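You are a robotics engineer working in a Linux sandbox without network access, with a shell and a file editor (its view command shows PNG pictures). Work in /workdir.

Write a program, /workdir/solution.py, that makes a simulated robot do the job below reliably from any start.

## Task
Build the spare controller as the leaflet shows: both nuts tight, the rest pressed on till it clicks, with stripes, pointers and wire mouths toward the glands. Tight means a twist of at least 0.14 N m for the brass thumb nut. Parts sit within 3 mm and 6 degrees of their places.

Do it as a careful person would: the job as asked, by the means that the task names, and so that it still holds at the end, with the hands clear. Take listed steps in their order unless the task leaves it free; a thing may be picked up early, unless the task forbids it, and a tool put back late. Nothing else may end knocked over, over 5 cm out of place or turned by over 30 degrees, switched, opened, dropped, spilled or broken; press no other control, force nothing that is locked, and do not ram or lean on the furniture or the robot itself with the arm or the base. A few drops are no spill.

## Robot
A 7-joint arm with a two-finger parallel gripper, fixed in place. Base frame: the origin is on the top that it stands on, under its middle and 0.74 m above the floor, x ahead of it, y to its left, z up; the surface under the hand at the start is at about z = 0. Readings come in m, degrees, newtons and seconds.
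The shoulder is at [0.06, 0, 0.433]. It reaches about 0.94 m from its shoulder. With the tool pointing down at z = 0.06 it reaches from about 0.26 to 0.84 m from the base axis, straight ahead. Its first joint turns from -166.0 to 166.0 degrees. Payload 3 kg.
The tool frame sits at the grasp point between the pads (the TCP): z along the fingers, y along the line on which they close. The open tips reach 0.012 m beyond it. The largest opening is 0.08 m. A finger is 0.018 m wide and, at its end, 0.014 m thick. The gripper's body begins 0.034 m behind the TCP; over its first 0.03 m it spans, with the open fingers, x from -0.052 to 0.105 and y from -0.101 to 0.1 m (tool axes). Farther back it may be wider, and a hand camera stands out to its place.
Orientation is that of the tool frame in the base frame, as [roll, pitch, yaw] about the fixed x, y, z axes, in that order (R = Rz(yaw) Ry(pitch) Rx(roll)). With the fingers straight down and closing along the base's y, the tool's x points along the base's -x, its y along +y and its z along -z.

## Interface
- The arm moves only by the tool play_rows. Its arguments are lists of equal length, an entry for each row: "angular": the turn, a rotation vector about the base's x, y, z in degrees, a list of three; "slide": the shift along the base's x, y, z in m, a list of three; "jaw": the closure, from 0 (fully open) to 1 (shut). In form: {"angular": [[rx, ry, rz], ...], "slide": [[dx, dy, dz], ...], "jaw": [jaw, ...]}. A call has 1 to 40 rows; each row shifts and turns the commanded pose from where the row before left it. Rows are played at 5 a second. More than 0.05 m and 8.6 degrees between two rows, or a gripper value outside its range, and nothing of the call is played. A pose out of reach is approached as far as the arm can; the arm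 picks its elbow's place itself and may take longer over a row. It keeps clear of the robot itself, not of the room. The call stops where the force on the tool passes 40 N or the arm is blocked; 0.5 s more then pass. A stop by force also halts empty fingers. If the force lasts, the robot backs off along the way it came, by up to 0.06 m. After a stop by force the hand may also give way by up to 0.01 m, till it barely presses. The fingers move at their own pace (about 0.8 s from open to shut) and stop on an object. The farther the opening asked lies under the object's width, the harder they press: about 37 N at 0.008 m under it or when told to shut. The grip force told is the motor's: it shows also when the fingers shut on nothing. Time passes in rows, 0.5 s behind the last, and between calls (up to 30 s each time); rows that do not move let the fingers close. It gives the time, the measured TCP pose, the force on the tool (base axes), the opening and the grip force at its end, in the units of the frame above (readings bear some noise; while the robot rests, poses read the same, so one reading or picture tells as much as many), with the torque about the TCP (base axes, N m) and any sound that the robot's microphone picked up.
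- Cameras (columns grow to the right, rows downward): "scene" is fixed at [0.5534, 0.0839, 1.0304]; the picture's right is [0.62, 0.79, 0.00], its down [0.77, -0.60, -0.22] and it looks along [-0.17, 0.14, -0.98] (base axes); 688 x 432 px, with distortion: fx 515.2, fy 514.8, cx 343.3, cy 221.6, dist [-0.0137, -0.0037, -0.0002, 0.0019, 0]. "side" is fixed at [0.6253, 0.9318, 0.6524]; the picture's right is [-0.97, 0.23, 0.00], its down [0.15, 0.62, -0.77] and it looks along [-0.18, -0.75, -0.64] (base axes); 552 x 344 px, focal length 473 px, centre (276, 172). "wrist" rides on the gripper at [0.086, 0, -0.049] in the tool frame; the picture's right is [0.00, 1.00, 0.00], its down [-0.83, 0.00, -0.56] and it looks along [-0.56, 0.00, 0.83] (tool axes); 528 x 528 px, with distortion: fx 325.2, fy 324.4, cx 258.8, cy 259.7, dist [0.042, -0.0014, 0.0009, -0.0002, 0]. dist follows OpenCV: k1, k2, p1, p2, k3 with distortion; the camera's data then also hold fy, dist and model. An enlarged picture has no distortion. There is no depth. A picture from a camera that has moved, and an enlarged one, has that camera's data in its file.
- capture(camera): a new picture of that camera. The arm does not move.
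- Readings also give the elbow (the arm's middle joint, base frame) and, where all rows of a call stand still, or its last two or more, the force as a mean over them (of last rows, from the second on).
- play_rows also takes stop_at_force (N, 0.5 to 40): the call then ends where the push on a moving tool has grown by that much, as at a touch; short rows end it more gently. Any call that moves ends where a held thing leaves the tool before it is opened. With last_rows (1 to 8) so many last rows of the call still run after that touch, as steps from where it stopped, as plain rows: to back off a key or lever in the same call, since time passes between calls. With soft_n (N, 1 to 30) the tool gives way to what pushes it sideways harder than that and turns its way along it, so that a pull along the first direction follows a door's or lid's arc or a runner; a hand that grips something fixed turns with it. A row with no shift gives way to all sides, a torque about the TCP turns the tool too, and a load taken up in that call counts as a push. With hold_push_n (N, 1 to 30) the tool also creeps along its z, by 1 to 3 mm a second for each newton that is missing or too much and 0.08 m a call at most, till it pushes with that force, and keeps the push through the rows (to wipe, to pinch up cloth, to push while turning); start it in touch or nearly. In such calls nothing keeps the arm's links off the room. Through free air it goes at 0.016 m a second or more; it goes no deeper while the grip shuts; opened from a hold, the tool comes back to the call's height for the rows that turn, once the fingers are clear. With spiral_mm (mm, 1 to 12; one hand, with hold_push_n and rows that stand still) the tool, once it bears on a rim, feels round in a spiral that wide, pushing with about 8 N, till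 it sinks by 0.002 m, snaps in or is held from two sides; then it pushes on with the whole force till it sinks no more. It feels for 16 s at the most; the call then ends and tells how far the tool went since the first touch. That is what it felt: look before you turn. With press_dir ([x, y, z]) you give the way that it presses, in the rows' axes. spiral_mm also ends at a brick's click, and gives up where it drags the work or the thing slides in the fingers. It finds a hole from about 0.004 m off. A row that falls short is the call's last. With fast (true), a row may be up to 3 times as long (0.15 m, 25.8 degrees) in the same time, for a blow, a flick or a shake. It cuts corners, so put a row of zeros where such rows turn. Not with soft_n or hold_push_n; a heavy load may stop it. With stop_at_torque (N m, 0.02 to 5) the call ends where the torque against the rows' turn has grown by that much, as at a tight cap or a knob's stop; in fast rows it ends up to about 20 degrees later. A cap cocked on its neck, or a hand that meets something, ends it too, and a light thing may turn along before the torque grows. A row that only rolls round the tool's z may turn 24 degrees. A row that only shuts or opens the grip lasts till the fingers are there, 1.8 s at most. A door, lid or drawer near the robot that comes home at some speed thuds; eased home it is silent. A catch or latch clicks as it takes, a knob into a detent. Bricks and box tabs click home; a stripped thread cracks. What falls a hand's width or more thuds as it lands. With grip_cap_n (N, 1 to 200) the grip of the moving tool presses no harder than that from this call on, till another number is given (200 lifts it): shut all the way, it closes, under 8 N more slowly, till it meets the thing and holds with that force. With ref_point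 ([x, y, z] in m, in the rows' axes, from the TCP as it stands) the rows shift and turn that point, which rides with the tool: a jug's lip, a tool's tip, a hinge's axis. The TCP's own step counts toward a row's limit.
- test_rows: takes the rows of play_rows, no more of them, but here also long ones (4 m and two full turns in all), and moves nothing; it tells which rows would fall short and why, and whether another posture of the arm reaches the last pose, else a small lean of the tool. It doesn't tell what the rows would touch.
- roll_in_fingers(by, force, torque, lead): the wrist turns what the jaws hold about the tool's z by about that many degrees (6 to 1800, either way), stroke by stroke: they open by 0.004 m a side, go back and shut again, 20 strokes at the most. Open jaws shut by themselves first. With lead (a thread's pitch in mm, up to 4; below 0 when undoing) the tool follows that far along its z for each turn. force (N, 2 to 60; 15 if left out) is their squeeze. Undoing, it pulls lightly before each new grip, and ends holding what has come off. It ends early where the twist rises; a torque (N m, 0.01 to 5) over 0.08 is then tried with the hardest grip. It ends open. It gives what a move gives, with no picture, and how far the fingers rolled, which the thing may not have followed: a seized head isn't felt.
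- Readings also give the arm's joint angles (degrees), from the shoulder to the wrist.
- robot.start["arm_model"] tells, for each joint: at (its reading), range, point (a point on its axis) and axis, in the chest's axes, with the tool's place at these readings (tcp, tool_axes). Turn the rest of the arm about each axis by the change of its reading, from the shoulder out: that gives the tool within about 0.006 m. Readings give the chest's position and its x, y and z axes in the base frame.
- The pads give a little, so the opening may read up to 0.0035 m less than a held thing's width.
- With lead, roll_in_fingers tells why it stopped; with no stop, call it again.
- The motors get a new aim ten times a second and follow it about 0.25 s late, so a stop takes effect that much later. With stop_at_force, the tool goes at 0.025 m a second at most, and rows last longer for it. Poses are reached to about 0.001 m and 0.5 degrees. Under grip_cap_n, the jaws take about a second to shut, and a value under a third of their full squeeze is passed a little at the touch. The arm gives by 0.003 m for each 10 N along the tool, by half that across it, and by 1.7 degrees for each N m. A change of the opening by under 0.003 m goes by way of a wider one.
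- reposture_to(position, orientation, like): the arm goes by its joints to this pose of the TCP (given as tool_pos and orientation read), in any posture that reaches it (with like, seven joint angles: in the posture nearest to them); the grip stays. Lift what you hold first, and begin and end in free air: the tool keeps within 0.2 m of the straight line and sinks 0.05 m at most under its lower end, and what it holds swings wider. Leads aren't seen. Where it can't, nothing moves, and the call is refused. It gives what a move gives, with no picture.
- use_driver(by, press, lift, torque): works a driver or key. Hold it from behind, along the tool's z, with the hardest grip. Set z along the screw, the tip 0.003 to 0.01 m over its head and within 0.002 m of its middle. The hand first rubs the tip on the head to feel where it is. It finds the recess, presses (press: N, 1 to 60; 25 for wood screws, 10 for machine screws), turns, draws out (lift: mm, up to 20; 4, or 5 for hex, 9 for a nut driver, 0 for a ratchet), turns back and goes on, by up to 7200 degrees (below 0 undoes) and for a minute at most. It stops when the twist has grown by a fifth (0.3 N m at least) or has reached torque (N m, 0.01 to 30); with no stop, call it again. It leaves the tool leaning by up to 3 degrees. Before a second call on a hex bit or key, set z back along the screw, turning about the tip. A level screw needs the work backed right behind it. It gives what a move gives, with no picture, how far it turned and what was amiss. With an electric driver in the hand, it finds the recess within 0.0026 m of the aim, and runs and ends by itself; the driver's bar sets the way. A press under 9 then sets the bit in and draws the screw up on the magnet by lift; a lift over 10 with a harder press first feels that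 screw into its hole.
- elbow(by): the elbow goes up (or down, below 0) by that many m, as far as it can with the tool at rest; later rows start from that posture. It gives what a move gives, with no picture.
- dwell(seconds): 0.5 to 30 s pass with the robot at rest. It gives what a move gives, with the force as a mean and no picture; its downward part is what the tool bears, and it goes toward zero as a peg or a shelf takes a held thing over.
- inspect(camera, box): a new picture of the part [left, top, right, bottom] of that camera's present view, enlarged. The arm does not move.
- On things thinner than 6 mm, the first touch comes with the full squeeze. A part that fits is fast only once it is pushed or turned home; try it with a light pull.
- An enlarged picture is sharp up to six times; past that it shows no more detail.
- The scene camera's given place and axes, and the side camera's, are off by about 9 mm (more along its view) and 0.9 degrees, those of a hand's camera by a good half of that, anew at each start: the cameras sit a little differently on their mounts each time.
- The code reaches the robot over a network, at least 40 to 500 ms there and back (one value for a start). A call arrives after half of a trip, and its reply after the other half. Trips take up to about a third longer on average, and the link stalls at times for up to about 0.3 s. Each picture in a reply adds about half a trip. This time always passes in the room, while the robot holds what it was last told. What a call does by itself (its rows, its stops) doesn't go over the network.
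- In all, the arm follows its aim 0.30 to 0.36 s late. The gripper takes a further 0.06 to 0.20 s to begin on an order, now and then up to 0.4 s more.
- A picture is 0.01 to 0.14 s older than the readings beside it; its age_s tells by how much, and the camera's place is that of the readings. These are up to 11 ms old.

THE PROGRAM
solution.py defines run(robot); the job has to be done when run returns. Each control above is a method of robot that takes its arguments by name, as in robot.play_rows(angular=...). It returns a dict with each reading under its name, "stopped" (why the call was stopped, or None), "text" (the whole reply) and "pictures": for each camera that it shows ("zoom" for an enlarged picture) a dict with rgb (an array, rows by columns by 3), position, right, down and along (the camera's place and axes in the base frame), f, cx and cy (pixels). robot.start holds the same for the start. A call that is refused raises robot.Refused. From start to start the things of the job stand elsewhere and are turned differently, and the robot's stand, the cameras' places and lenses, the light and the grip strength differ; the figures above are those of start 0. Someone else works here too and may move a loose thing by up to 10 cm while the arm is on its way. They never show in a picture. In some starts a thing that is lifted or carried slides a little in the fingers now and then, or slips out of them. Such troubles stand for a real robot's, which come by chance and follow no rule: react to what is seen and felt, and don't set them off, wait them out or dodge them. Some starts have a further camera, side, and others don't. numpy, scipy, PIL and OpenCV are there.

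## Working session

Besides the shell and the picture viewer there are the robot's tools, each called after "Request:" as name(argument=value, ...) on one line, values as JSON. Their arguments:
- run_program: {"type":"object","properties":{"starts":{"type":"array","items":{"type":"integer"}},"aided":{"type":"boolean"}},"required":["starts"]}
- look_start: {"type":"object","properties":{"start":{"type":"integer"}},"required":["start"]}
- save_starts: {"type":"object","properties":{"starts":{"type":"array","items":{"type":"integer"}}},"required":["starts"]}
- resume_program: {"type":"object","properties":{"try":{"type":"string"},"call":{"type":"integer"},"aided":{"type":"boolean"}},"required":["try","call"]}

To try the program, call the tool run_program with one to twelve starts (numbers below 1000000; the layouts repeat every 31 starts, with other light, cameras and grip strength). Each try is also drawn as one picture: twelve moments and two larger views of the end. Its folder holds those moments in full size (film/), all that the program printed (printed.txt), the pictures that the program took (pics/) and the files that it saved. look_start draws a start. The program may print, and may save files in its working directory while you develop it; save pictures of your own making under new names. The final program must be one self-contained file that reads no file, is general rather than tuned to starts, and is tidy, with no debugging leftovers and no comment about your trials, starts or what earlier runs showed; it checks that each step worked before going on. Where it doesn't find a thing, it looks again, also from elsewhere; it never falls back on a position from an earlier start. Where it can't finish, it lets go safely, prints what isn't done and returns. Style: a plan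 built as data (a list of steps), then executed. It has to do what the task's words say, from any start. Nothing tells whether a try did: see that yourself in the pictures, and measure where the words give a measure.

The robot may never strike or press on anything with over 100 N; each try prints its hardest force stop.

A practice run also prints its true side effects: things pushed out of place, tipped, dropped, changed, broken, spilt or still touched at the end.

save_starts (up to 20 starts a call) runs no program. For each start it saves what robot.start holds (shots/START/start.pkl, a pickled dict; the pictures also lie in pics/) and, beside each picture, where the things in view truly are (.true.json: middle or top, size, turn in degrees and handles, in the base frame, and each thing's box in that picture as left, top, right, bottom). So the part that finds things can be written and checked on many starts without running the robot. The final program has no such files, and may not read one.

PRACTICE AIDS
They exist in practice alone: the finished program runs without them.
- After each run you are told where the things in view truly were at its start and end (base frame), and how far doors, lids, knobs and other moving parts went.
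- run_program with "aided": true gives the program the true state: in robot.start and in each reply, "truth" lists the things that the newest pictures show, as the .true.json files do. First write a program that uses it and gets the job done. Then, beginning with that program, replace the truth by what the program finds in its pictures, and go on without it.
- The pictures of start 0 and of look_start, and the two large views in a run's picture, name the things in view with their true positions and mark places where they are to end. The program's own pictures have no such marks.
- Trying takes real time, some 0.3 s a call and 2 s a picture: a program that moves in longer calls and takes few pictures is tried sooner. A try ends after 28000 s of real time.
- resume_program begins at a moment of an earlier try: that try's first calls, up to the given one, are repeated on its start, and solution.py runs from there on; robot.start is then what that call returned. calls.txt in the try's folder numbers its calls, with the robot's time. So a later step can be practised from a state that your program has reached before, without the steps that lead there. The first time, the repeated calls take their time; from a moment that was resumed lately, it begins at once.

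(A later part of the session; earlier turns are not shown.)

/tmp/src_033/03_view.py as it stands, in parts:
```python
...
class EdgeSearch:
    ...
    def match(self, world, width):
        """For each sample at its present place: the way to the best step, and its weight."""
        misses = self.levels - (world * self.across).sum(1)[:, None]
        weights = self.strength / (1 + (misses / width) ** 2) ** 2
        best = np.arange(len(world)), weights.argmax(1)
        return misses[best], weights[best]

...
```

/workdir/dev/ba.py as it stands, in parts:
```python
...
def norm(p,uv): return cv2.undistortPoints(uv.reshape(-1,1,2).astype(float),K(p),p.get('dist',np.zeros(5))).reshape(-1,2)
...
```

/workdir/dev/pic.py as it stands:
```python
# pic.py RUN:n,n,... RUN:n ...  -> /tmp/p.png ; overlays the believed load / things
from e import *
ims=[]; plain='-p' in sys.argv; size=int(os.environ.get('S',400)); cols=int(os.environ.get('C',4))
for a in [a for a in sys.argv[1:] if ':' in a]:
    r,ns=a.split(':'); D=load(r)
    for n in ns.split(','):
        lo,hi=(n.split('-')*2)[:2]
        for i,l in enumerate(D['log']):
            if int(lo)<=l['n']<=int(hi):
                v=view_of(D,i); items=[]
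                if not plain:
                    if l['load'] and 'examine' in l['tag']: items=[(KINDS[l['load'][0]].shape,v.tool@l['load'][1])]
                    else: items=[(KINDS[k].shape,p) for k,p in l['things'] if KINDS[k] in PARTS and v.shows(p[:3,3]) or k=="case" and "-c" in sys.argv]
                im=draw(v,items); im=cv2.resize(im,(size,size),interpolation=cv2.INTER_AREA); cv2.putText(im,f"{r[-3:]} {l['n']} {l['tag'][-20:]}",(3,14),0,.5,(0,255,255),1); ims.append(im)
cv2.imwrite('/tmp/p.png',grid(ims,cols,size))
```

```bash
cd /workdir; grep -n -i "force" runs/034_start126/calls.txt | cut -c1-260 | head; cat dev/hook.py | head -80
```

```text
# ======== development only
import pickle,time,os,traceback,resource
np.set_printoptions(precision=2,suppress=True,linewidth=200)
LOG=[]; TRUTH={}; STATES={}; FULL=[]; RESUME=None; ONLY=None; LIMIT=3000; SAVED={}
NAMES={'capacitor':'capac','relay':'relay','fuse':'blade fuse','2-way plug':'two-way','3-way plug':'three-way','4-way plug':'four-way','knob':'control knob','thumb nut':'thumb nut','circuit board':'circuit b','short holder':'short parts','long holder':'long parts'}
KINDS={k.name:k for k in (CASE,BOARD,SHORT_HOLDER,LONG_HOLDER,LEAFLET,PLATE,*PARTS)}
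BORING=('t','tool_pos','orientation','contact_force','ft_torque','gripper_width','grasp_force','joint angles','elbow','chest position','chest axes','stops so far',"joints allow a turn about the tool's z of",'mean force')
class Enough(Exception): pass
class Spy:
    def __init__(s,r): s.r=r; s.start=r.start; s.Refused=r.Refused; s.n=0; s.truth=[]; s.t=0; s.tag=''; s.t0=r.start.get('t',0)
    def __getattr__(s,name):
        f=getattr(s.r,name)
        def call(**k):
            if s.t-s.t0>LIMIT: raise Enough()
            s.n+=1
            try: r=f(**k)
            except s.Refused as e: say('REFUSED',name,str(e)[:150]); raise
            s.t=r.get('t',s.t)
            if name in('capture','inspect'):
                s.truth=r.get('truth') or []
                for t in s.truth:
                    if 'centre' in t: TRUTH[t['name'],tuple(np.round(t['centre'],2))]=t
                p=dict(list(r['pictures'].values())[0]); del p['rgb']; L=JOB.arm.load
                LOG.append(pickle.dumps(dict(n=s.n,pic=p,tool=pose_of(r) if 'tool_pos' in r else None,truth=s.truth,w=r.get('gripper_width'),load=L and (L.kind.name,L.pose),tag='/'.join(STACK),things=[(t.kind.name,t.pose) for t in JOB.scene.things])))
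            else:
                o={a:b for a,b in k.items() if a not in('slide','angular','jaw','position','orientation','like')}; P=pose_of(r)
                FULL.append(f"{s.n} {s.t:.0f} {'/'.join(STACK[-2:])} {name if name!='play_rows' else len(k['jaw'])} {o or ''} {np.round(P[:3,3],1)} t{angle(-P[:3,2],Z):.0f} F{r['contact_force']} w{r['gripper_width']*1000:.1f} "+' | '.join(l for l in r['text'].split('\n') if l.split(':')[0] not in BORING)+f" ## J{np.round(r['joint angles']).astype(int).tolist()} T{r.get('ft_torque')} g{r.get('grasp_force')}")
            return r
        return call
def say(*a): _print(f'[{SPY.n} {SPY.t:.0f}]',*a,flush=True); FULL.append('>> '+' '.join(map(str,a)))
def note(*a): FULL.append('>> '+' '.join(map(str,a)))
_print=print; print=say
def versus(kind,pose):
    T=[t for t in SPY.truth if NAMES.get(kind.name,'??') in t['name'] and 'centre' in t]
    if not T or pose is None: return ''
    c=apply(pose,kind.shape.middle); t=min(T,key=lambda t:np.linalg.norm(np.array(t['centre'])*1000-c))
    dy=(heading(pose[:3,0])-t['yaw']+180)%360-180; dy=0 if not kind.alike else (dy+90)%180-90 if kind.alike==180 else dy
    return f"err {(c-np.array(t['centre'])*1000).round(1)} yaw {dy:.0f} tilt {angle(pose[:3,2],Z):.0f}/{t['tilt']}"
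STACK=[]
def wrap(owner,name,after=None,stack=False):
    f=owner[name] if isinstance(owner,dict) else getattr(owner,name)
    def g(*a,**k):
        if stack: STACK.append(name)
        try: r=f(*a,**k)
        finally:
            if stack: STACK.pop()
        if after: after(r,*a,**k)
        return r
    if isinstance(owner,dict): owner[name]=g
    else: setattr(owner,name,g)
def dump():
    scene=JOB.scene
    pickle.dump(dict(log=[pickle.loads(l) for l in LOG],truth=list(TRUTH.values()),nominal=scene.arm.mount,mount=scene.mount,wood=scene.wood,things=STATES[min(STATES)]['things'] if STATES else [(t.kind.name,t.pose,t.seat) for t in scene.things],start={k:v for k,v in SPY.start.items() if k!='pictures'},last=state('end')),open('log.pkl','wb'))
    pickle.dump(STATES,open('states.pkl','wb')); open('full.txt','w').write('\n'.join(FULL)+'\n')
def state(title):
    S=JOB.scene; B=S.bench
    if B: return dict(title=title,things=[(t.kind.name,t.pose,t.seat) for t in S.things],mount=S.mount,nominal=JOB.arm.mount,wood=S.wood,heights=B.heights[::5,::5].copy(),bare=np.packbits(B.bare),top=np.packbits(B.top),aim=JOB.arm.aim,jaw=JOB.arm.jaw,start=START)
def restore(st):
    S=JOB.scene; S.things=[]
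    for n,p,l in st['things']: S.add(KINDS[n],p).seat=l if isinstance(l,np.ndarray) else None
    S.case=S.of(CASE)[0]; S.mount=st['mount']; JOB.arm.mount=st['nominal']; S.wood=st['wood']; JOB.arm.jaw=st['jaw']
    B=S.bench=Bench.__new__(Bench); rows,columns=np.indices(np.array(Terrain.CELLS)//5); B.places=np.dstack([columns+.5,rows+.5,0*rows])*5+np.r_[Terrain.CORNER,0]
    B.heights=cv2.resize(np.int16(st['heights']),Terrain.CELLS[::-1],interpolation=cv2.INTER_NEAREST); B.bare,B.top=(np.unpackbits(st[k]).reshape(rows.shape)>0 for k in('bare','top'))
for n in 'drag come_down pick examine swivel let_go set_down enter press_in press_with_tips sits screw recover withdraw'.split(): wrap(Job,n,stack=True)
for n in 'go study restudy confirm survey survey_site'.split(): wrap(Scene,n,stack=True)
wrap(Arm,'relax',stack=True)
wrap(Arm,'settle',lambda r,s,g,**k: note('settled',twist_between(g,s.pose).round(2)),True)
wrap(globals(),'calibrate',lambda r,p,v,n: note('calibrate',round(r[2],3),twist_between(n,r[1]).round(1),round(heading(r[0][:3,0]),1)))
wrap(globals(),'find_loose',lambda r,k,*a: note('flat',k.name,round(r[1],2),versus(k,r[0])))
LAST={}
wrap(globals(),'likeness',lambda r,*a: LAST.__setitem__('like',r))
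wrap(globals(),'fit_edges',lambda r,*a,**k: LAST.__setitem__('fit',r))
wrap(globals(),'find_part',lambda r,*a,**k: LAST.__setitem__('part',r and round(r[0].support,2)))
def studied(r,s,place,paint): note('study',paint,place.round(),r and f"{r.kind.name} {r.centre.round()} t{angle(r.pose[:3,2],Z):.0f} {versus(r.kind,r.pose)} like {LAST['like'][paint]:.2f}",'sup',LAST.pop('part',None))
wrap(Scene,'study',studied)
def conf(f):
    def g(s,t):
        p=t.pose
```

```bash
cd /workdir; export OMP_NUM_THREADS=1; S=500 C=4 python3 dev/pic.py 034_start122:463,469-475,520,523-537,540; dev/show 034_start122 464 468; awk '{print}' runs/034_start126/full.txt | grep -n -i -E "passe|40 N|blocked|backed" | cut -c1-420; cat src/07_colour.py
```

```text
464 1225 pick/come_down 9 {s5} [452.4  53.4  48.4] t9 F[-0.1, 0.8, 0.1] w34.4 
>> settled [ 0.5  -0.15  0.34 -0.1  -0.05 -0.02]
467 1232 pick 16 {s4} [453.9  53.3  23. ] t9 F[0.7, 1.1, 0.4] w34.4 stopped in row 15: F
>> fuse: the fuse wasn't caught by the fingers
569:551 1421 let_go 1 {'grip_cap_n': 200} [449.1 291.4  54.7] t6 F[-0.5, 0.1, -0.7] w34.1 stopped in row 1: the force on the tool passed its limit at 40 N (the readings are from after the stop); the commanded pose is now the measured one ## J[36, 38, 0, 131, -18, 15, -38] T[-0.01, 0.0, -0.03] g0.0
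656:625 1601 pick 1 {'grip_cap_n': 200} [549.3 -22.8  12.5] t0 F[-0.5, -0.7, 1.0] w26.2 stopped in row 1: the force on the tool passed its limit at 40 N (the readings are from after the stop); the commanded pose is now the measured one ## J[0, 46, -1, 129, 10, 6, -10] T[-0.06, 0.06, -0.05] g0.7


# ---------------------------------------------------------------- colours and the search for poses

# How each paint looks beside the table's wood, in logarithms of (red / green, green / blue, lightness):
# the two ends of its range, its spread in hue and in lightness, and its share of a picture.
PAINTS = {
    "wood": ((0.025, 0.045, 0.1), (-0.03, -0.06, -0.3), 0.022, 0.2, 0.6),
    "paper": ((-0.03, -0.04, 0.1), (-0.06, -0.08, 0.1), 0.02, 0.3, 0.06),
    "pale": ((-0.14, -0.12, 0.2), (-0.125, -0.125, -0.2), 0.02, 0.2, 0.12),
    "grey": ((-0.09, -0.18, 0.1), (-0.085, -0.16, -0.15), 0.02, 0.2, 0.04),
    "black": ((-0.09, -0.15, -0.9), (-0.08, -0.15, -0.45), 0.03, 0.15, 0.01),
    "white": ((-0.085, -0.14, 0.4), (-0.085, -0.14, 0.8), 0.03, 0.2, 0.005),
    "steel": ((-0.09, -0.14, 0.4), (-0.02, -0.04, -0.05), 0.04, 0.25, 0.005),
    "blue": ((-0.45, -0.42, -0.55), (-0.19, -0.26, -0.25), 0.04, 0.4, 0.03),
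    "green": ((-0.62, 0.19, 0.0), (-0.28, 0.0, 0.0), 0.04, 0.45, 0.005),
    "yellow": ((0.02, 1.0, 0.2), (-0.03, 0.4, 0.2), 0.05, 0.45, 0.003),
    "brass": ((0.14, 0.5, 0.0), (0.1, 0.22, 0.0), 0.04, 0.45, 0.003),
    "orange": ((0.43, 0.53, 0.0), (0.27, 0.1, 0.0), 0.04, 0.45, 0.003),
}
CHANNEL = {paint: channel for channel, paint in enumerate([*PAINTS, "not wood", "any", "shown"])}
TONE_LOW, TONE_STEP, TONE_COUNTS = np.array([-0.9, -0.7, -1.6]), np.array([0.01, 0.0125, 0.1]), (160, 180, 30)
ODDS = 50  # log odds are kept as whole numbers, that many to the unit


def tones(rgb):
    red, green, blue = np.moveaxis(np.log(rgb + np.float32(4)), -1, 0)
    return np.stack([red - green, green - blue, (red + green + blue) / 3], -1)


def wood_hue(views):
    """The commonest warm hue in these views."""
    hues = np.concatenate([tones(view.blurred(2))[view.usable > 0][::7, :2] for view in views])
    warm = hues[hues.sum(1) > np.percentile(hues.sum(1), 55)]
    hue = np.median(warm, 0)
    for _ in range(5):
        hue = hues[np.linalg.norm(hues - hue, axis=1) < 0.05].mean(0)
    return hue


@functools.cache
def odds_table():
    """For each step of tone, the log odds of each channel."""
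    table = np.zeros((*TONE_COUNTS, len(CHANNEL)), np.int8)
    for sheet, red in zip(table, range(TONE_COUNTS[0])):
        tone, densities = np.dstack([np.full(TONE_COUNTS[1:], red), *np.indices(TONE_COUNTS[1:])]) * TONE_STEP + TONE_LOW, []
        for one, other, hue_spread, light_spread, _ in PAINTS.values():
            spread = np.array([hue_spread, hue_spread, light_spread])
            off, span = (tone - one) / spread, np.subtract(other, one) / spread
            off -= np.clip(off @ span / (span @ span), 0, 1)[..., None] * span
            volume = 15.7 * spread.prod() * (1 + np.linalg.norm(span) / 2.5)
            densities.append((1 + (off ** 2).sum(2) / 12) ** -7.5 / volume)
        overall = np.dstack(densities) @ [paint[-1] for paint in PAINTS.values()] + 0.02
        odds = np.minimum(np.log(np.dstack(densities) / overall[..., None] + 0.1), 2.3)
        sheet[:] = np.round(ODDS * np.dstack([odds, np.minimum(-0.7 - odds[..., 0], 1.2), 0 * overall, overall > 0]))
    return table


def judge_paints(view, wood, scale):
    """Give each pixel the log odds of each paint; scale is the pixels for each mm of what is looked at."""
    image = view.blurred(0.7)
    tone = tones(image)
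    on_board = (tone[..., 0] < wood[0] - 0.17) & (tone[..., 1] < wood[1] - 0.21)  # which is darker than the wood
    coarse = cv2.resize(40 * (tone[..., 2] + np.float32(0.6) * on_board), None, fx=0.25 / scale, fy=0.25 / scale, interpolation=cv2.INTER_AREA)
    around = cv2.medianBlur(np.pad(coarse.astype(np.uint8), 8, "reflect"), 17)[8:-8, 8:-8].astype(np.float32)
    tone[..., 2] -= cv2.resize(around, tuple(view.size)) / 40
    steps = np.clip((tone - np.r_[wood, 0] - TONE_LOW) / TONE_STEP + 0.5, 0, np.subtract(TONE_COUNTS, 1)).astype(int)
    odds = odds_table()[steps[..., 0], steps[..., 1], steps[..., 2]]
    glare = (image > 247).any(2)
    odds[glare, :len(PAINTS)] = np.maximum(odds[glare, :len(PAINTS)], 0)
    odds[glare, CHANNEL["black"]], odds[glare, CHANNEL["not wood"]] = -ODDS, 0
    odds[view.usable == 0] = 0
    view.paint_odds, view.range = odds, view.focus / scale


def paint_scores(skin, poses, views, others=()):
    """How well the views' colours bear out a shape at each pose, for each of its samples.

    What the others (placed shapes) hide from a view doesn't count."""
    poses = np.asarray(poses)
    scores = np.zeros((len(poses), len(skin.points)), np.float32)
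    points = np.float32(np.c_[skin.points, np.ones(len(skin.points))].T)
    for view in views:
        eyes = np.einsum("nji,nj->ni", poses[:, :3, :3], view.eye - poses[:, :3, 3])
        facing = np.maximum(0, np.float32(unit(eyes - skin.points.mean(0))) @ skin.normals.T)
        for (shape, place), n in itertools.product(others, range(len(poses))):
            back, front = inverse(place), np.flatnonzero(facing[n])
            lifted = apply(back @ poses[n], skin.points[front] + 0.2 * skin.normals[front])
            facing[n, front] *= ~shape.hides(lifted, apply(back, view.eye))
        cameras = np.float32(view.lens @ (inverse(view.pose) @ poses)[:, :3]).transpose(1, 0, 2)
        across, down, depth = (cameras.reshape(-1, 4) @ points).reshape(3, len(poses), -1)
        near = 1 / np.maximum(depth, 1)
        columns, rows = (np.clip(one * near + 0.5, 0, int(most) - 1).astype(np.int32) for one, most in zip((across, down), view.size))
        odds = view.paint_odds.take((rows * int(view.size[0]) + columns) * len(CHANNEL) + skin.channels)
        scores += facing * np.minimum(np.float32(view.range) * near, 1.3) ** 2 * odds
    return scores * (skin.area / ODDS / max(1, len(views)))


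@functools.cache
def painted_skin(shape, count):
    """About that many samples on a shape's faces, each with its paint's channel."""
    area = len(shape.skin(3.0).points) * 9.0 / count
    skin = shape.skin(float(np.sqrt(area)))
    return SimpleNamespace(points=skin.points.astype(np.float32), normals=skin.normals.astype(np.float32),
                           channels=np.int32([CHANNEL[paint] for paint in skin.paints]), area=area)


def likeness(shape, pose, views, others=()):
    """For each paint of a placed shape, its mean log odds over what the views show of it."""
    skin, others = painted_skin(shape, 3000), [(shape, pose), *others]
    plain = SimpleNamespace(**{**vars(skin), "channels": np.full_like(skin.channels, CHANNEL["shown"])})
    scores, shown = (np.bincount(skin.channels, paint_scores(one, [pose], views, others)[0], len(CHANNEL)) for one in (skin, plain))
    return dict(zip(CHANNEL, scores / (shown + 10)))


def jiggled(poses, middle, twists):
    """Each pose shifted, and turned about the shape's middle, by its twist."""
    moved = poses.copy()
    moved[:, :3, :3] = Rotation.from_rotvec(twists[:, 3:], degrees=True).as_matrix() @ poses[:, :3, :3]
    moved[:, :3, 3] += twists[:, :3] + (poses[:, :3, :3] - moved[:, :3, :3]) @ middle
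    return moved


def climb(shape, poses, views, spread, keep, count=400, rounds=10, tries=12):
    """Move the best of these poses to where the colours bear them out most; best first."""
    skin, chance = painted_skin(shape, count), np.random.default_rng(0)
    scores = paint_scores(skin, poses, views).sum(1)
    for kept, size in zip(np.geomspace(*keep, rounds).round().astype(int), np.geomspace(1, 0.2, rounds)):
        best = np.argsort(-scores)[:kept]
        poses, scores = poses[best], scores[best]
        twists = chance.normal(size=(len(poses), tries, 6)) * spread * size
        twists[:, 0] = 0
        moved = jiggled(poses.repeat(tries, 0), shape.middle, twists.reshape(-1, 6))
        results = paint_scores(skin, moved, views).sum(1).reshape(-1, tries)
        poses, scores = moved[results.argmax(1) + tries * np.arange(len(poses))], results.max(1)
    best = np.argsort(-scores)
    return poses[best], scores[best]


def peaks(views, paint, middle, reach, levels, width, least):
    """Places within reach of the middle where the views agree on a patch of that paint; best first."""
    step = width / 4
    corner, cells = np.asarray(middle[:2]) - reach, int(2 * reach / step) + 1
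    sums = np.zeros((len(levels), cells, cells, 2), np.float32)
    for view in views:
        box = (2 * round(0.35 * width * view.focus / view.range) + 1,) * 2
        odds = cv2.blur(cv2.blur(np.maximum(view.paint_odds[..., CHANNEL[paint]] / np.float32(ODDS), -1), box), box)
        image = np.dstack([odds * view.usable, view.usable]).astype(np.float32)
        for total, level in zip(sums, levels):
            grid = view.lens @ view.pose[:3, :3].T @ np.c_[X * step, Y * step, np.r_[corner, level] - view.eye]
            total += cv2.warpPerspective(image, grid, (cells, cells), flags=cv2.INTER_LINEAR | cv2.WARP_INVERSE_MAP)
    strengths = (sums[..., 0] - 0.5) / (sums[..., 1] + 0.5)
    strength = cv2.GaussianBlur(strengths.max(0), (0, 0), 0.7)
    rows, columns = np.nonzero((strength == cv2.dilate(strength, np.ones((7, 7)))) & (strength > least))
    found = [(strength[r, c], np.r_[corner + (c * step, r * step), levels[strengths[:, r, c].argmax()]])
             for r, c in zip(rows, columns)]
    return sorted(found, key=lambda peak: -peak[0])


@functools.cache
def with_surround(kind):
    """A flat thing's shape on a patch of bare table."""
    shape = kind.shape
    patches = [oblong(*shape.middle[:2], *(shape.high - shape.low)[:2] + wider) for wider in (24, 0)]
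    return Shape(shape.solids + [mark(patches[0], 0.1, "wood"), mark(patches[1], 0.12, "any")])


LEVEL = np.array([1, 1, 0, 0, 0, 1])  # the ways in which a thing can move on the table


def find_flat(kind, views, places):
    """The best pose, flat on the table near one of these places, and its edges' support."""
    shape, middle, guesses, fits = with_surround(kind), kind.centre * (1, 1, 0), [], []
    for place in places:
        showing = sorted((view for view in views if view.shows(place)), key=lambda view: -view.scale(place))[:6]
        poses = np.array([flat(*place[:2], yaw) @ shift(-middle) for yaw in range(0, 360, 15)])
        poses, scores = climb(shape, poses, showing, 14 * LEVEL, (12, 1), 700)
        guesses.append((scores[0], poses[0], showing))
    for _, guess, showing in sorted(guesses, key=lambda guess: -guess[0]):
        if len(fits) < 4 and all(gap(guess, pose)[0] > 30 for pose, _ in fits):
            ways = []
            for pose in (guess, guess @ shift(middle) @ turn(Z * 180) @ shift(-middle)):
                pose = climb(shape, pose[None], showing, 5 * LEVEL, (1, 1), 2500, 8, 20)[0][0]
                pose, support = fit_edges(kind.shape, pose, showing, (5, 3, 2, 1.5), 5 * LEVEL + 1e-3)
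                paints = likeness(kind.shape, pose, showing)
                ways.append((sum(paints.values()) + 10 * support.mean(), pose, support.mean() * (paints[kind.paint] > 0)))
            fits.append(max(ways, key=lambda way: way[0])[1:])
    return max(fits, key=lambda fit: fit[1], default=(None, 0.0))


def find_loose(kind, views, places):
    """As find_flat, but the board may also lie aslant on other things."""
    fits = [find_flat(kind, views, places)]
    for place in places[:2] if kind is BOARD and fits[0][1] < 0.3 else ():
        showing = sorted((view for view in views if view.shows(place)), key=lambda view: -view.scale(place))[:4]
        poses = np.array([flat(*place[:2], yaw, z) for yaw in range(0, 360, 15) for z in (8, 24)])
        poses = climb(kind.shape, poses, showing, np.array([12, 12, 5, 5, 5, 10]), (36, 4), 900, 18)[0]
        for pose in distinct(kind, poses, 2):
            for way in (pose, pose @ turn(Z * 180)):
                way = climb(kind.shape, way[None], showing, np.full(6, 2.5), (1, 1), 3000, 10, 20)[0][0]
                way, support = fit_edges(kind.shape, way, showing, (6, 4, 3, 2, 1.5), (5, 5, 5, 5, 5, 5))
                fits.append((way, 0.85 * support.mean() * (likeness(kind.shape, way, showing)[kind.paint] > 0)))
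    return max(fits, key=lambda fit: fit[1])


def find_leaflet(views, case):
    """The pose of the leaflet that stands behind the case."""
    around = [mark(oblong(0, 20, 480, 100), 0.1, "wood"), mark(oblong(0, 40, 422, 80), 0.12, "any")]
    poses = np.array([case @ flat(x, y, yaw) for x in range(-100, 161, 40) for y in range(110, 221, 15) for yaw in (-8, 0, 8)])
    pose = climb(Shape(LEAFLET.shape.solids + around), poses, views, np.array([8, 8, 0, 0, 0, 2]), (12, 2), 2500)[0][0]
    fits = [fit_edges(LEAFLET.shape, pose @ shift(x, 0, 0), views, (10, 6, 3), 10 * LEVEL + 1e-3) for x in (-28, -14, 0, 14, 28)]
    return max(fits, key=lambda fit: fit[1].mean())[0]


def calibrate(pose, views, nominal):
    """The case's pose and the camera's mount that make these views of the case agree."""
    corners, spread = CASE_BLOCK.corners, np.array([5, 5, 5, 0, 0, 1])
    seen = [apply(climb(CASE_BLOCK, pose[None], [view], spread, (1, 1), 5000, 16, 24)[0][0], corners) for view in views]
    wanted = [(view.project(points), view.shows(points) / view.scale(pose[:3, 3])) for view, points in zip(views, seen)]

    def misses(twists):
        for view in views:
            view.pose = view.tool @ nudged(nominal, twists[6:])
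        points = apply(nudged(pose, twists[:6] * LEVEL), corners)
        errors = [(view.project(points) - pixels) * weights[:, None] for view, (pixels, weights) in zip(views, wanted)]
        return np.r_[np.ravel(errors), twists / np.r_[[20] * 6, 2, 2, 2, 0.2, 0.2, 0.2]]

    twists = least_squares(misses, np.zeros(12), loss="soft_l1").x
    misses(twists)
    pose, mount = nudged(pose, twists[:6] * LEVEL), nudged(nominal, twists[6:])
    return fit_mount(CASE.shape, pose, views, mount, nominal, (2.2, 1.8, 1.4, 1, 0.7), 10 * LEVEL + 1e-3)


CUBE_TURNS = np.array([turn(rotvec) for rotvec in Rotation.create_group("O").as_rotvec(degrees=True)])
ROUND_TURNS = np.array([turn(X * flip) @ turn(Z * spin) for flip in (0, 180) for spin in range(0, 360, 5)])
FACE_TURNS = np.array([turn(Z * yaw) @ cube for yaw in range(0, 90, 15) for cube in CUBE_TURNS])
ANY_TURNS = np.array([turn(rotvec) for rotvec in Rotation.random(500, 0).as_rotvec(degrees=True)])


def unlikeness(kind, a, b):
    """The least angle between two poses of a part, allowing for its symmetry."""
    if not kind.alike:
        return angle(a[:3, 2], b[:3, 2])
    return min(gap(a @ turn(Z * spin), b)[1] for spin in range(0, 360, kind.alike))


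def distinct(kind, poses, count, apart=25):
    chosen = []
    for pose in poses:
        if len(chosen) < count and all(unlikeness(kind, pose, other) > apart for other in chosen):
            chosen.append(pose)
    return chosen


def guess_part(kind, views, place, ground):
    """Poses near a place that the colours bear out, resting on the ground or any way up, and the best score."""
    shape, spread = kind.shape, np.array([2.5, 2.5, 2.5, 14, 14, 14])
    resting = shift(place) @ FACE_TURNS @ shift(-kind.centre)
    resting[:, 2, 3] += ground - carried(resting, shape.corners)[..., 2].min(1)
    resting, scores = climb(shape, resting, views, spread * LEVEL, (70, 12), 300, 9, 8)
    free = np.r_[resting, shift(place) @ ANY_TURNS @ shift(-kind.centre)]
    free, more = climb(shape, free, views, spread, (80, 6), 300, 14, 10)
    return distinct(kind, resting, 3), distinct(kind, free, 2), max(scores[0], more[0])


def settled(kind, pose):
    """The pose set exactly on a face or flank if it nearly lies so, and the ways it may then still move."""
    up = pose[2, :3]
    rests = [Z, -Z, unit(up * (1, 1, 0))] if kind.is_round else [*np.eye(3), *-np.eye(3)]
    rest = max(rests, key=lambda rest: rest @ up)
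    if angle(rest, up) > 7:
        return None, None
    by = unit(np.cross(pose[:3, :3] @ rest, Z)) * angle(rest, up)
    rolls = kind.is_round and rest[2] == 0
    return jiggled(pose[None], kind.centre, np.r_[0, 0, 0, by][None])[0], (1, 1, 1, 10 if rolls else 1e-3, 1e-3, 10)


def judge_part(kind, views, pose, others, ground):
    """A part's pose refined on its edges, with how well it fits."""
    shape = kind.shape
    fits = [(*fit_edges(shape, pose, views, (2, 1.3, 0.9), (2, 2, 2, 10, 10, 10), others=others), 1.0)]
    rest, spread = settled(kind, fits[0][0])
    if rest is not None and abs(apply(rest, shape.corners)[:, 2].min() - ground) < 2.5:
        axes = turn(Z * heading(rest[:3, 2]))[:3, :3]
        fits.append((*fit_edges(shape, rest, views, (1.3, 0.9), spread, axes, others), 1.3))
    pose, support, trust = max(fits, key=lambda fit: fit[1].mean() * fit[2])
    trust *= (0.6 if apply(pose, shape.corners)[:, 2].min() < ground - 3 else 1) * (0.75 if pose[2, 2] < -0.7 else 1)
    colour = paint_scores(painted_skin(shape, 5000), [pose], views, [(shape, pose), *others]).sum()
    worth = colour * np.sqrt(max(0.0, (support - 0.12).sum()) * shape.spacing / len(views) * trust)
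    return SimpleNamespace(kind=kind, pose=pose, support=support.mean(), colour=colour, worth=worth)


def find_part(kinds, views, place, others, ground):
    """The best fits of parts of these kinds near a place; best first."""
    guesses, fits = {kind: guess_part(kind, views, place, ground) for kind in kinds}, []
    for kind, (resting, free, score) in guesses.items():
        if score > max(0, 0.8 * max(guess[2] for guess in guesses.values())):
            first = [judge_part(kind, views, pose, others, ground) for pose in distinct(kind, resting + free, 5, 8)]
            best = max(first, key=lambda fit: fit.worth).pose
            turned = best @ shift(kind.centre) @ (ROUND_TURNS if kind.is_round else CUBE_TURNS) @ shift(-kind.centre)
            jitter = np.array([0.3, 0.3, 0.3, 1, 1, 1]) * (1 if kind.is_round else 3)
            turned = climb(kind.shape, turned, views, jitter, (24, 12), 2500, 3, 6)[0]
            fits += first + [judge_part(kind, views, pose, others, ground)
                             for pose in distinct(kind, [best, *turned], 4, 12)[1:]]
    for best in sorted(fits, key=lambda fit: -fit.worth)[:1]:
        longer = [(kind, (kind.size[0] - best.kind.size[0]) / 2) for kind in kinds if kind.size[1:] == best.kind.size[1:]]
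        fits += [judge_part(kind, views, best.pose @ shift(side * by, 0, 0), others, ground)
                 for kind, by in longer if by for side in (-1, 1)]
    return sorted(fits, key=lambda fit: -fit.worth)


def find_stripe(pose, view):
    """A capacitor's pose spun to where a view shows the stripe on its top, if it shows it plainly."""
    spins = np.arange(0, 360, 2)
    rings = np.array([ring(Z * 33.9, diameter, len(spins)) for diameter in (19.4, 20.2, 21)])
    light = np.log(sample(view.blurred(0.7), view.project(apply(pose, rings))).mean(2).min(0) + 4)
    light = np.clip(light - np.median(light), 0, 0.4)
    window = (np.abs(spins - 180) < 26) - 0.5 * (np.abs(spins - 180) < 52)
    contrasts = np.array([np.roll(window, k - len(spins) // 2) @ light for k in range(len(spins))]) / 13
    best = (contrasts - 0.015 * np.sin(np.radians(spins))).argmax()
    plain = contrasts[best] > np.clip(0.06 + 3 * contrasts[spins == 270], 0.06, 0.22)  # a gleam may look like the stripe
    return pose @ turn(Z * (spins[best] + 90)) if plain else pose


def find_spin(kind, pose, view, fingers):
    """An upright round part's pose, spun a little to where a view shows its stripe or pointer, if it shows it plainly."""
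    poses = np.array([pose @ turn(Z * spin) for spin in (0, *range(-36, 37, 3))])
    scores = paint_scores(painted_skin(kind.shape, 5000), poses, [view], fingers).sum(1)
    return poses[scores.argmax()] if scores.max() > scores[0] + (150 if kind is CAPACITOR else 10) else pose


def fit_seated(kind, seat, views, others):
    """A thing's pose in or just over a seat, spun as its marks show, and whether it is plainly seen there."""
    def refined(pose, reaches):
        pose, support = fit_edges(kind.shape, pose, views, reaches, (2, 2, 3, 3, 3, 5), others=others)
        return pose, support.mean()

    pose = max((refined(seat @ shift(0, 0, z), (3, 2)) for z in (0, 4.5)), key=lambda fit: fit[1])[0]
    spins = np.array([pose @ turn(Z * spin) for spin in range(0, kind.alike or 1, 10 if kind.is_round else 180)])
    scores = paint_scores(painted_skin(kind.shape, 5000), spins, views, others).sum(1)
    fits = [refined(spins[best], (2, 1.3, 0.9)) for best in sorted({0, scores.argmax()})]
    pose, support = fits[-1] if fits[-1][1] > 1.02 * fits[0][1] else fits[0]
    return pose, support > 0.23 and likeness(kind.shape, pose, views, others)[kind.paint] > -0.3


def fit_hold(kind, guesses, view, fingers):
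    """A held thing's pose in the tool's frame, found from these guesses, and its edges' support."""
    shape, fits = kind.shape, []
    moved = climb(shape, guesses.repeat(4, 0), [view], np.array([4, 0, 4, 0, 8, 0]), (24, 6), 2500)[0]
    for guess in [*distinct(kind, moved, 3, 10), *guesses]:
        axes = np.c_[np.cross(Y, guess[:3, 2]), Y, guess[:3, 2]]
        spread = (3, 0.2, 3, 0.3, 6, 2 if kind.is_round and kind.alike else 0.3)
        fits.append(fit_edges(shape, guess, [view], (2.5, 1.6, 1.0, 0.6), spread, axes, fingers))
    pose, support = max(fits, key=lambda fit: (fit[1] - 0.15).sum())
    return pose, support.mean()
```

View /tmp/p.png

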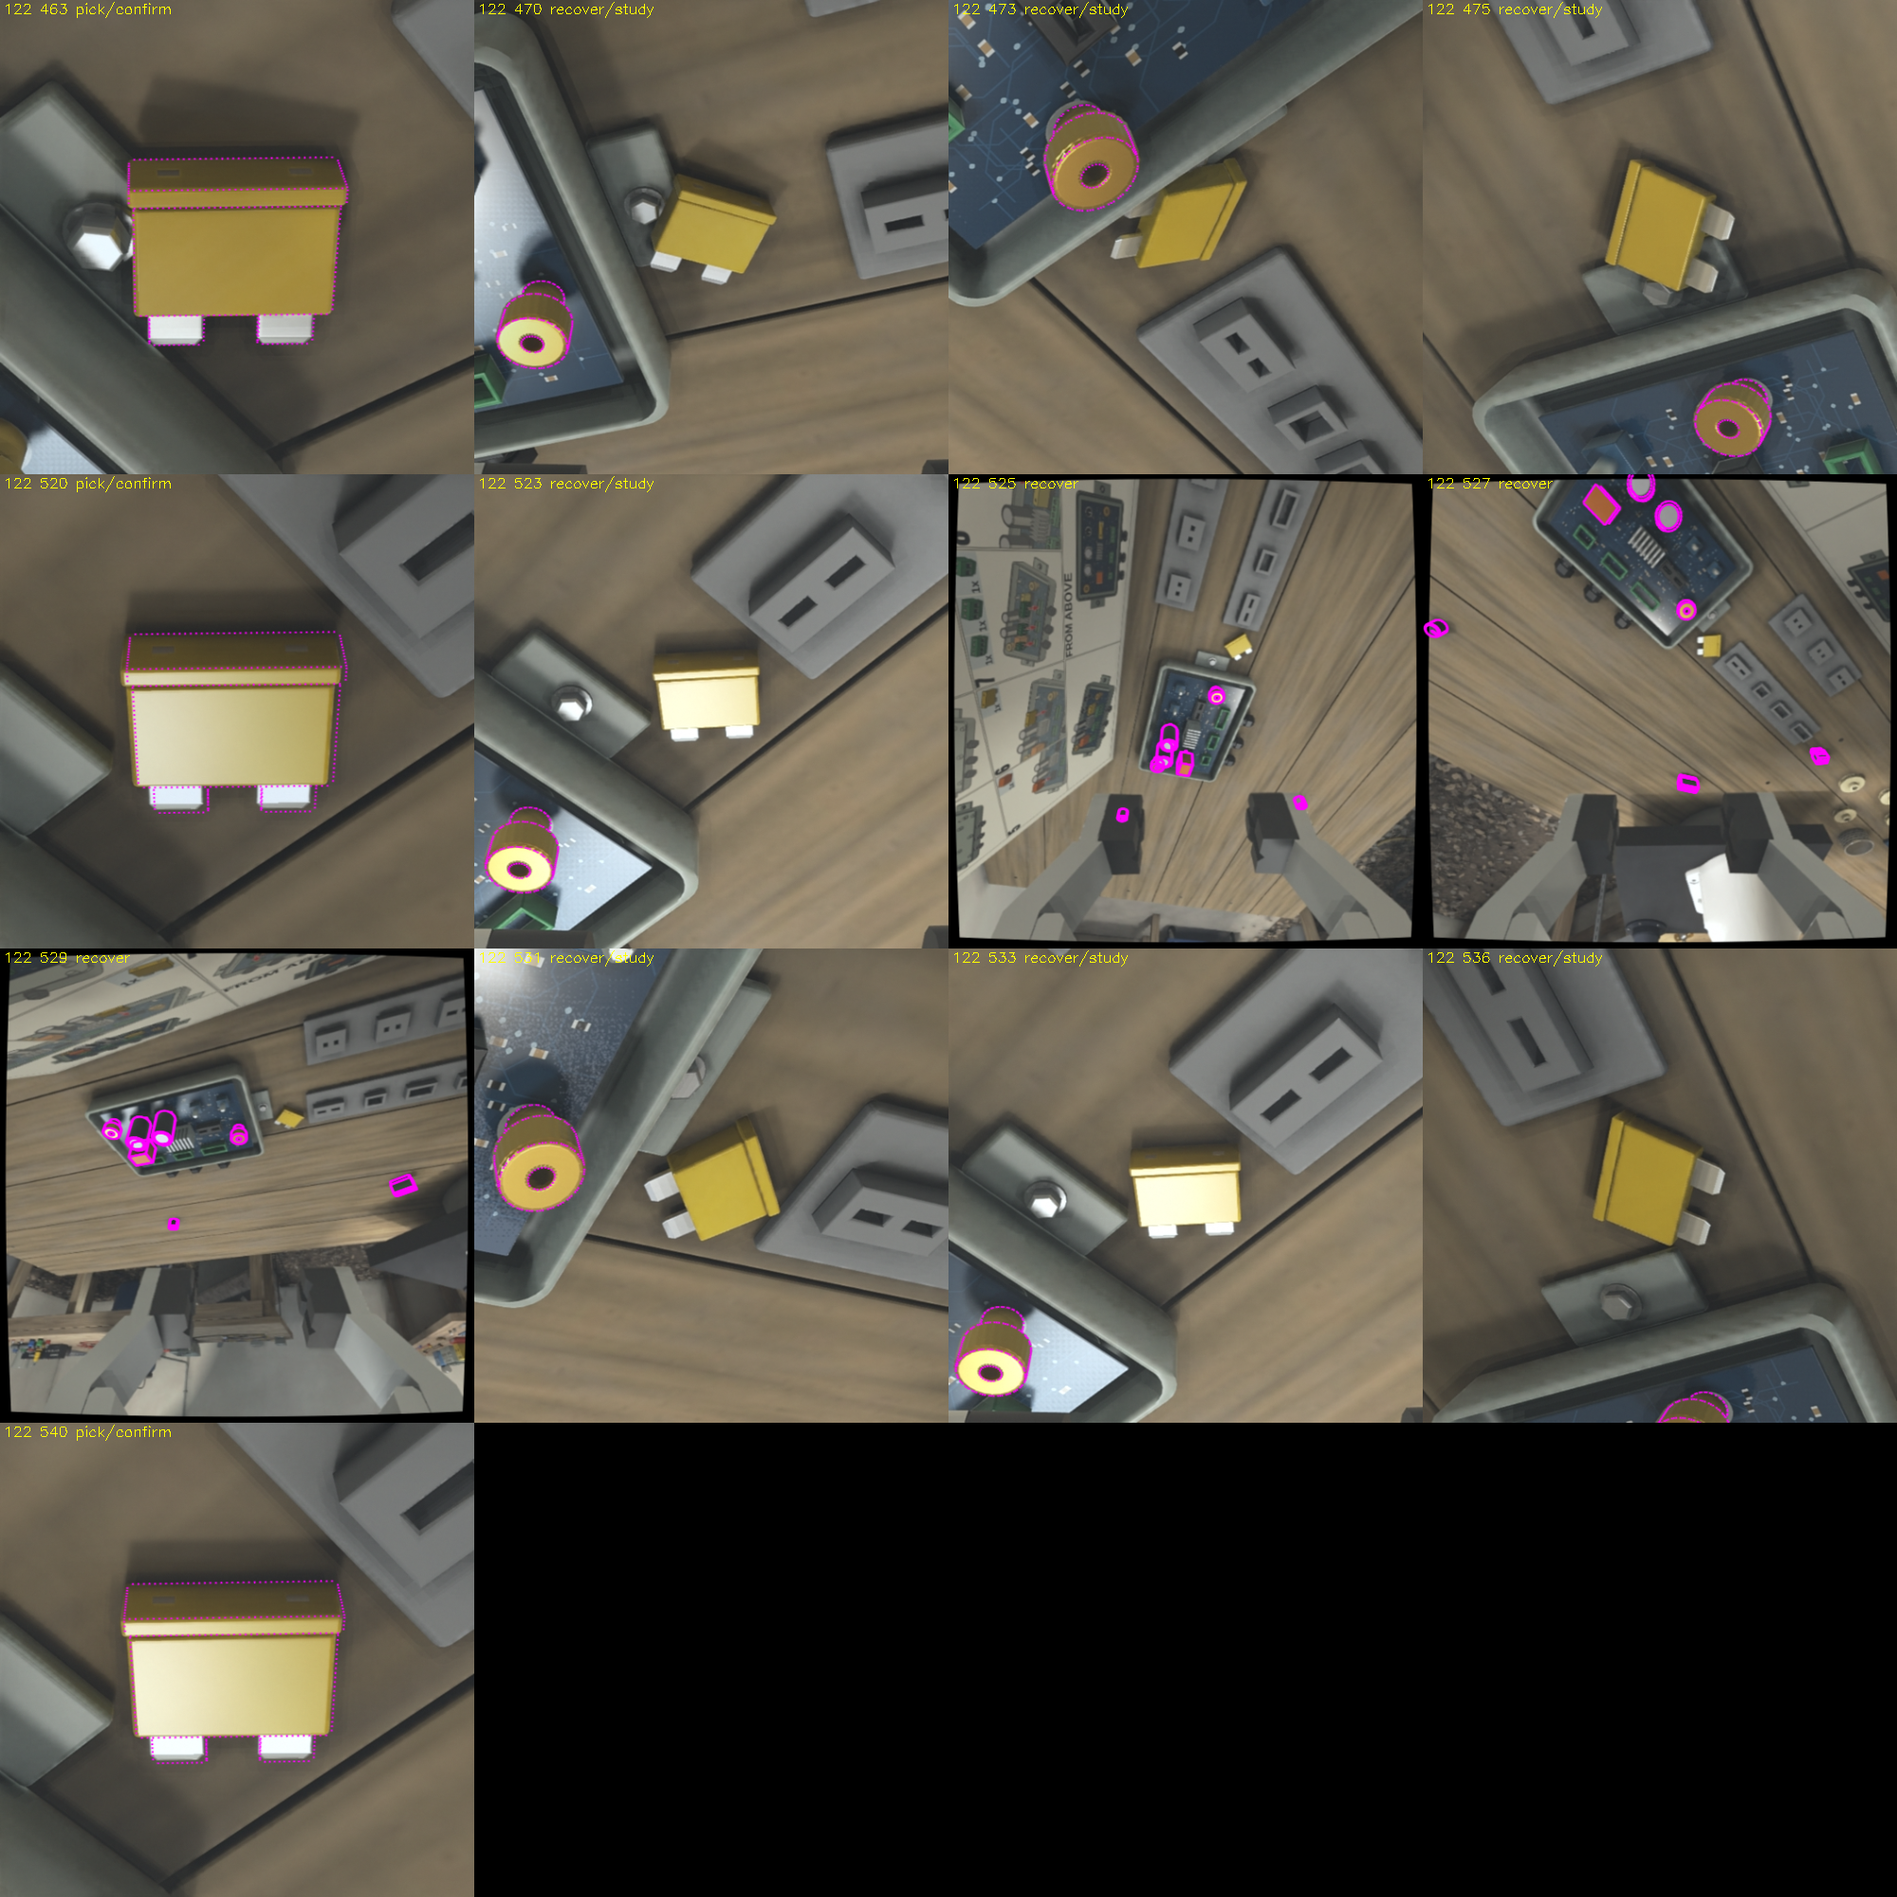

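```bash
cd /workdir; export OMP_NUM_THREADS=1; cat runs/03*/full.txt runs/029*/full.txt runs/028*/full.txt 2>/dev/null | grep '>> confirm' | python3 -c "
import sys,re
import numpy as np
R=[]
for l in sys.stdin:
    m=re.match(r'>> confirm (.*?) \[.*?\] (\S+) (\S+) err \[(.*?)\]',l)
    if m:
        e=np.array(m[4].split(),float); R.append((m[1],float(m[2]),float(m[3]),round(np.linalg.norm(e),1)))
print(len(R))
print('bad/moved',[r for r in R if r[3]>4])
print('low',[r for r in R if r[3]<=4 and (r[1]<.25 or r[2]<.6)])
"; dev/show 034_start126 538 560; echo; dev/show 034_start126 618 634
```

```text
503
bad/moved [('capacitor', 0.0, 1.76, np.float64(69.0)), ('thumb nut', 0.03, 0.0, np.float64(72.1)), ('relay', 0.4, 2.1, np.float64(7.2)), ('capacitor', 0.02, 1.31, np.float64(69.9))]
low [('capacitor', 0.43, 0.52, np.float64(0.8)), ('relay', 0.23, 1.91, np.float64(0.5)), ('fuse', 0.5, 0.19, np.float64(1.1)), ('fuse', 0.45, 0.42, np.float64(0.9)), ('3-way plug', 0.21, 1.45, np.float64(0.6)), ('thumb nut', 0.32, -0.18, np.float64(1.4)), ('fuse', 0.48, -0.34, np.float64(1.0)), ('fuse', 0.5, -0.37, np.float64(0.9)), ('fuse', 0.49, -0.32, np.float64(0.7)), ('capacitor', 0.54, 0.56, np.float64(1.2)), ('thumb nut', 0.32, -0.2, np.float64(0.8))]
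>> settled [-0.1  -0.58  0.32  0.17 -0.    0.17]
539 1377 swivel 1 {g4} [291.5 244.   38.4] t34 F[0.4, -0.8, -0.9] w29.1 
540 1383 swivel 26 {s10} [312.7 244.9  54.6] t0 F[-0.4, 0.8, 1.8] w29.0 
541 1385 swivel 1 {g200} [312.5 244.   54.3] t0 F[-0.9, 1.0, 3.0] w28.1 
542 1387 swivel 5  [312.2 243.7 112.7] t0 F[0.4, -0.8, -0.6] w28.1 
>> hold fuse moved [ 1.8 -0.1  1.  -0.  -5.7 -0.1] 0.44 lean 6 err [ 0.1 -1.1  0.3] yaw -0 tilt 6/5
>> move seat
>> hold fuse moved [ 0.1 -0.  -0.1  0.  -0.4 -0.1] 0.54 lean 6 err [0.7 0.1 0.7] yaw 0 tilt 1/0
>> move seat
546 1396 enter/come_down 14 {s5} [447.5 287.6  64.5] t6 F[0.3, 0.0, 0.1] w28.1 
>> settled [ 0.31  0.35 -0.93  0.05 -0.12 -0.18]
548 1400 press_in/enter 13 {s4} [448.9 288.7  60.3] t6 F[0.5, 1.2, -0.8] w28.1 stopped in row 7: F
549 1417 press_in/enter 3 {SPIRAL 10 4} [448.9 292.3  54.7] t6 F[-4.2, 1.2, 7.9] w28.1 went: [0.0001, 0.0036, -0.0053]
>> enter fuse True [ 0.6  4.1  0.9 -0.2  0.4  0.3]
550 1420 press_in 13 {s24} [449.  292.3  54.6] t6 F[1.5, 1.5, 0.5] w28.1 stopped in row 11: F
555 1428 press_with_tips 1 {g200} [449.4 285.  118.8] t0 F[0.1, 1.2, -1.0] w0.0 
556 1432 press_with_tips/come_down 13 {s5} [449.8 284.7  72.2] t0 F[0.2, -0.2, 0.4] w0.0 
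>> settled [ 0.68 -0.05 -0.46 -0.2  -0.2   0.  ]
557 1438 press_with_tips 28 {s32} [449.1 285.   59.4] t0 F[-0.6, -0.3, 2.7] w0.0 heard: snap | stopped in row 28: F
558 1441 press_with_tips 10  [447.8 285.4 117.7] t0 F[1.3, 0.3, 0.7] w0.0 

>> study green [548. -22.   7.] 3-way plug [549. -23.   7.] t90 err [ 0.8 -0.   0. ] yaw 0 tilt 90/90 like 2.17 sup 0.47
>> grasp 3-way plug [549. -23.   7.] 7.0 lean 90 w 24 bite 8.8 spare 6.0 
621 1592 pick 1 {g200} [548.8 -22.7  73.6] t0 F[-0.6, -0.4, 0.1] w35.9 
>> confirm 3-way plug [-0.3 -0.4 -0.  -0.   0.  -0.2] 0.53 2.14 err [ 0.5 -0.4  0. ] yaw 0 tilt 90/90
623 1595 pick/come_down 9 {s5} [549.  -22.7  42.5] t0 F[0.6, 0.4, -0.6] w35.9 
>> settled [ 0.2   0.71 -1.03  0.1   0.2  -0.13]
624 1600 pick 17 {s4} [549.4 -22.9  12.5] t0 F[0.0, -0.3, 0.9] w35.9 
625 1601 pick 1 {g200} [549.3 -22.8  12.5] t0 F[-0.5, -0.7, 1.0] w26.2 stopped in row 1: the force on the tool passed its limit at 40 N (the readings are from after the stop); the commanded pose is now the measured one
626 1602 pick 3  [549.1 -23.2  24.4] t0 F[-0.6, -0.5, -0.5] w22.5 
627 1604 pick 4  [548.6 -23.   72.9] t0 F[0.4, -0.1, -0.1] w22.5 
>> move table
629 1611 set_down 13 {s4} [522.4  -4.5  27.6] t0 F[0.3, -1.5, -0.3] w22.5 
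630 1615 set_down 21 {s2.5} [522.8  -4.4  12.6] t0 F[0.1, -0.3, 0.8] w22.5 stopped in row 18: F
```

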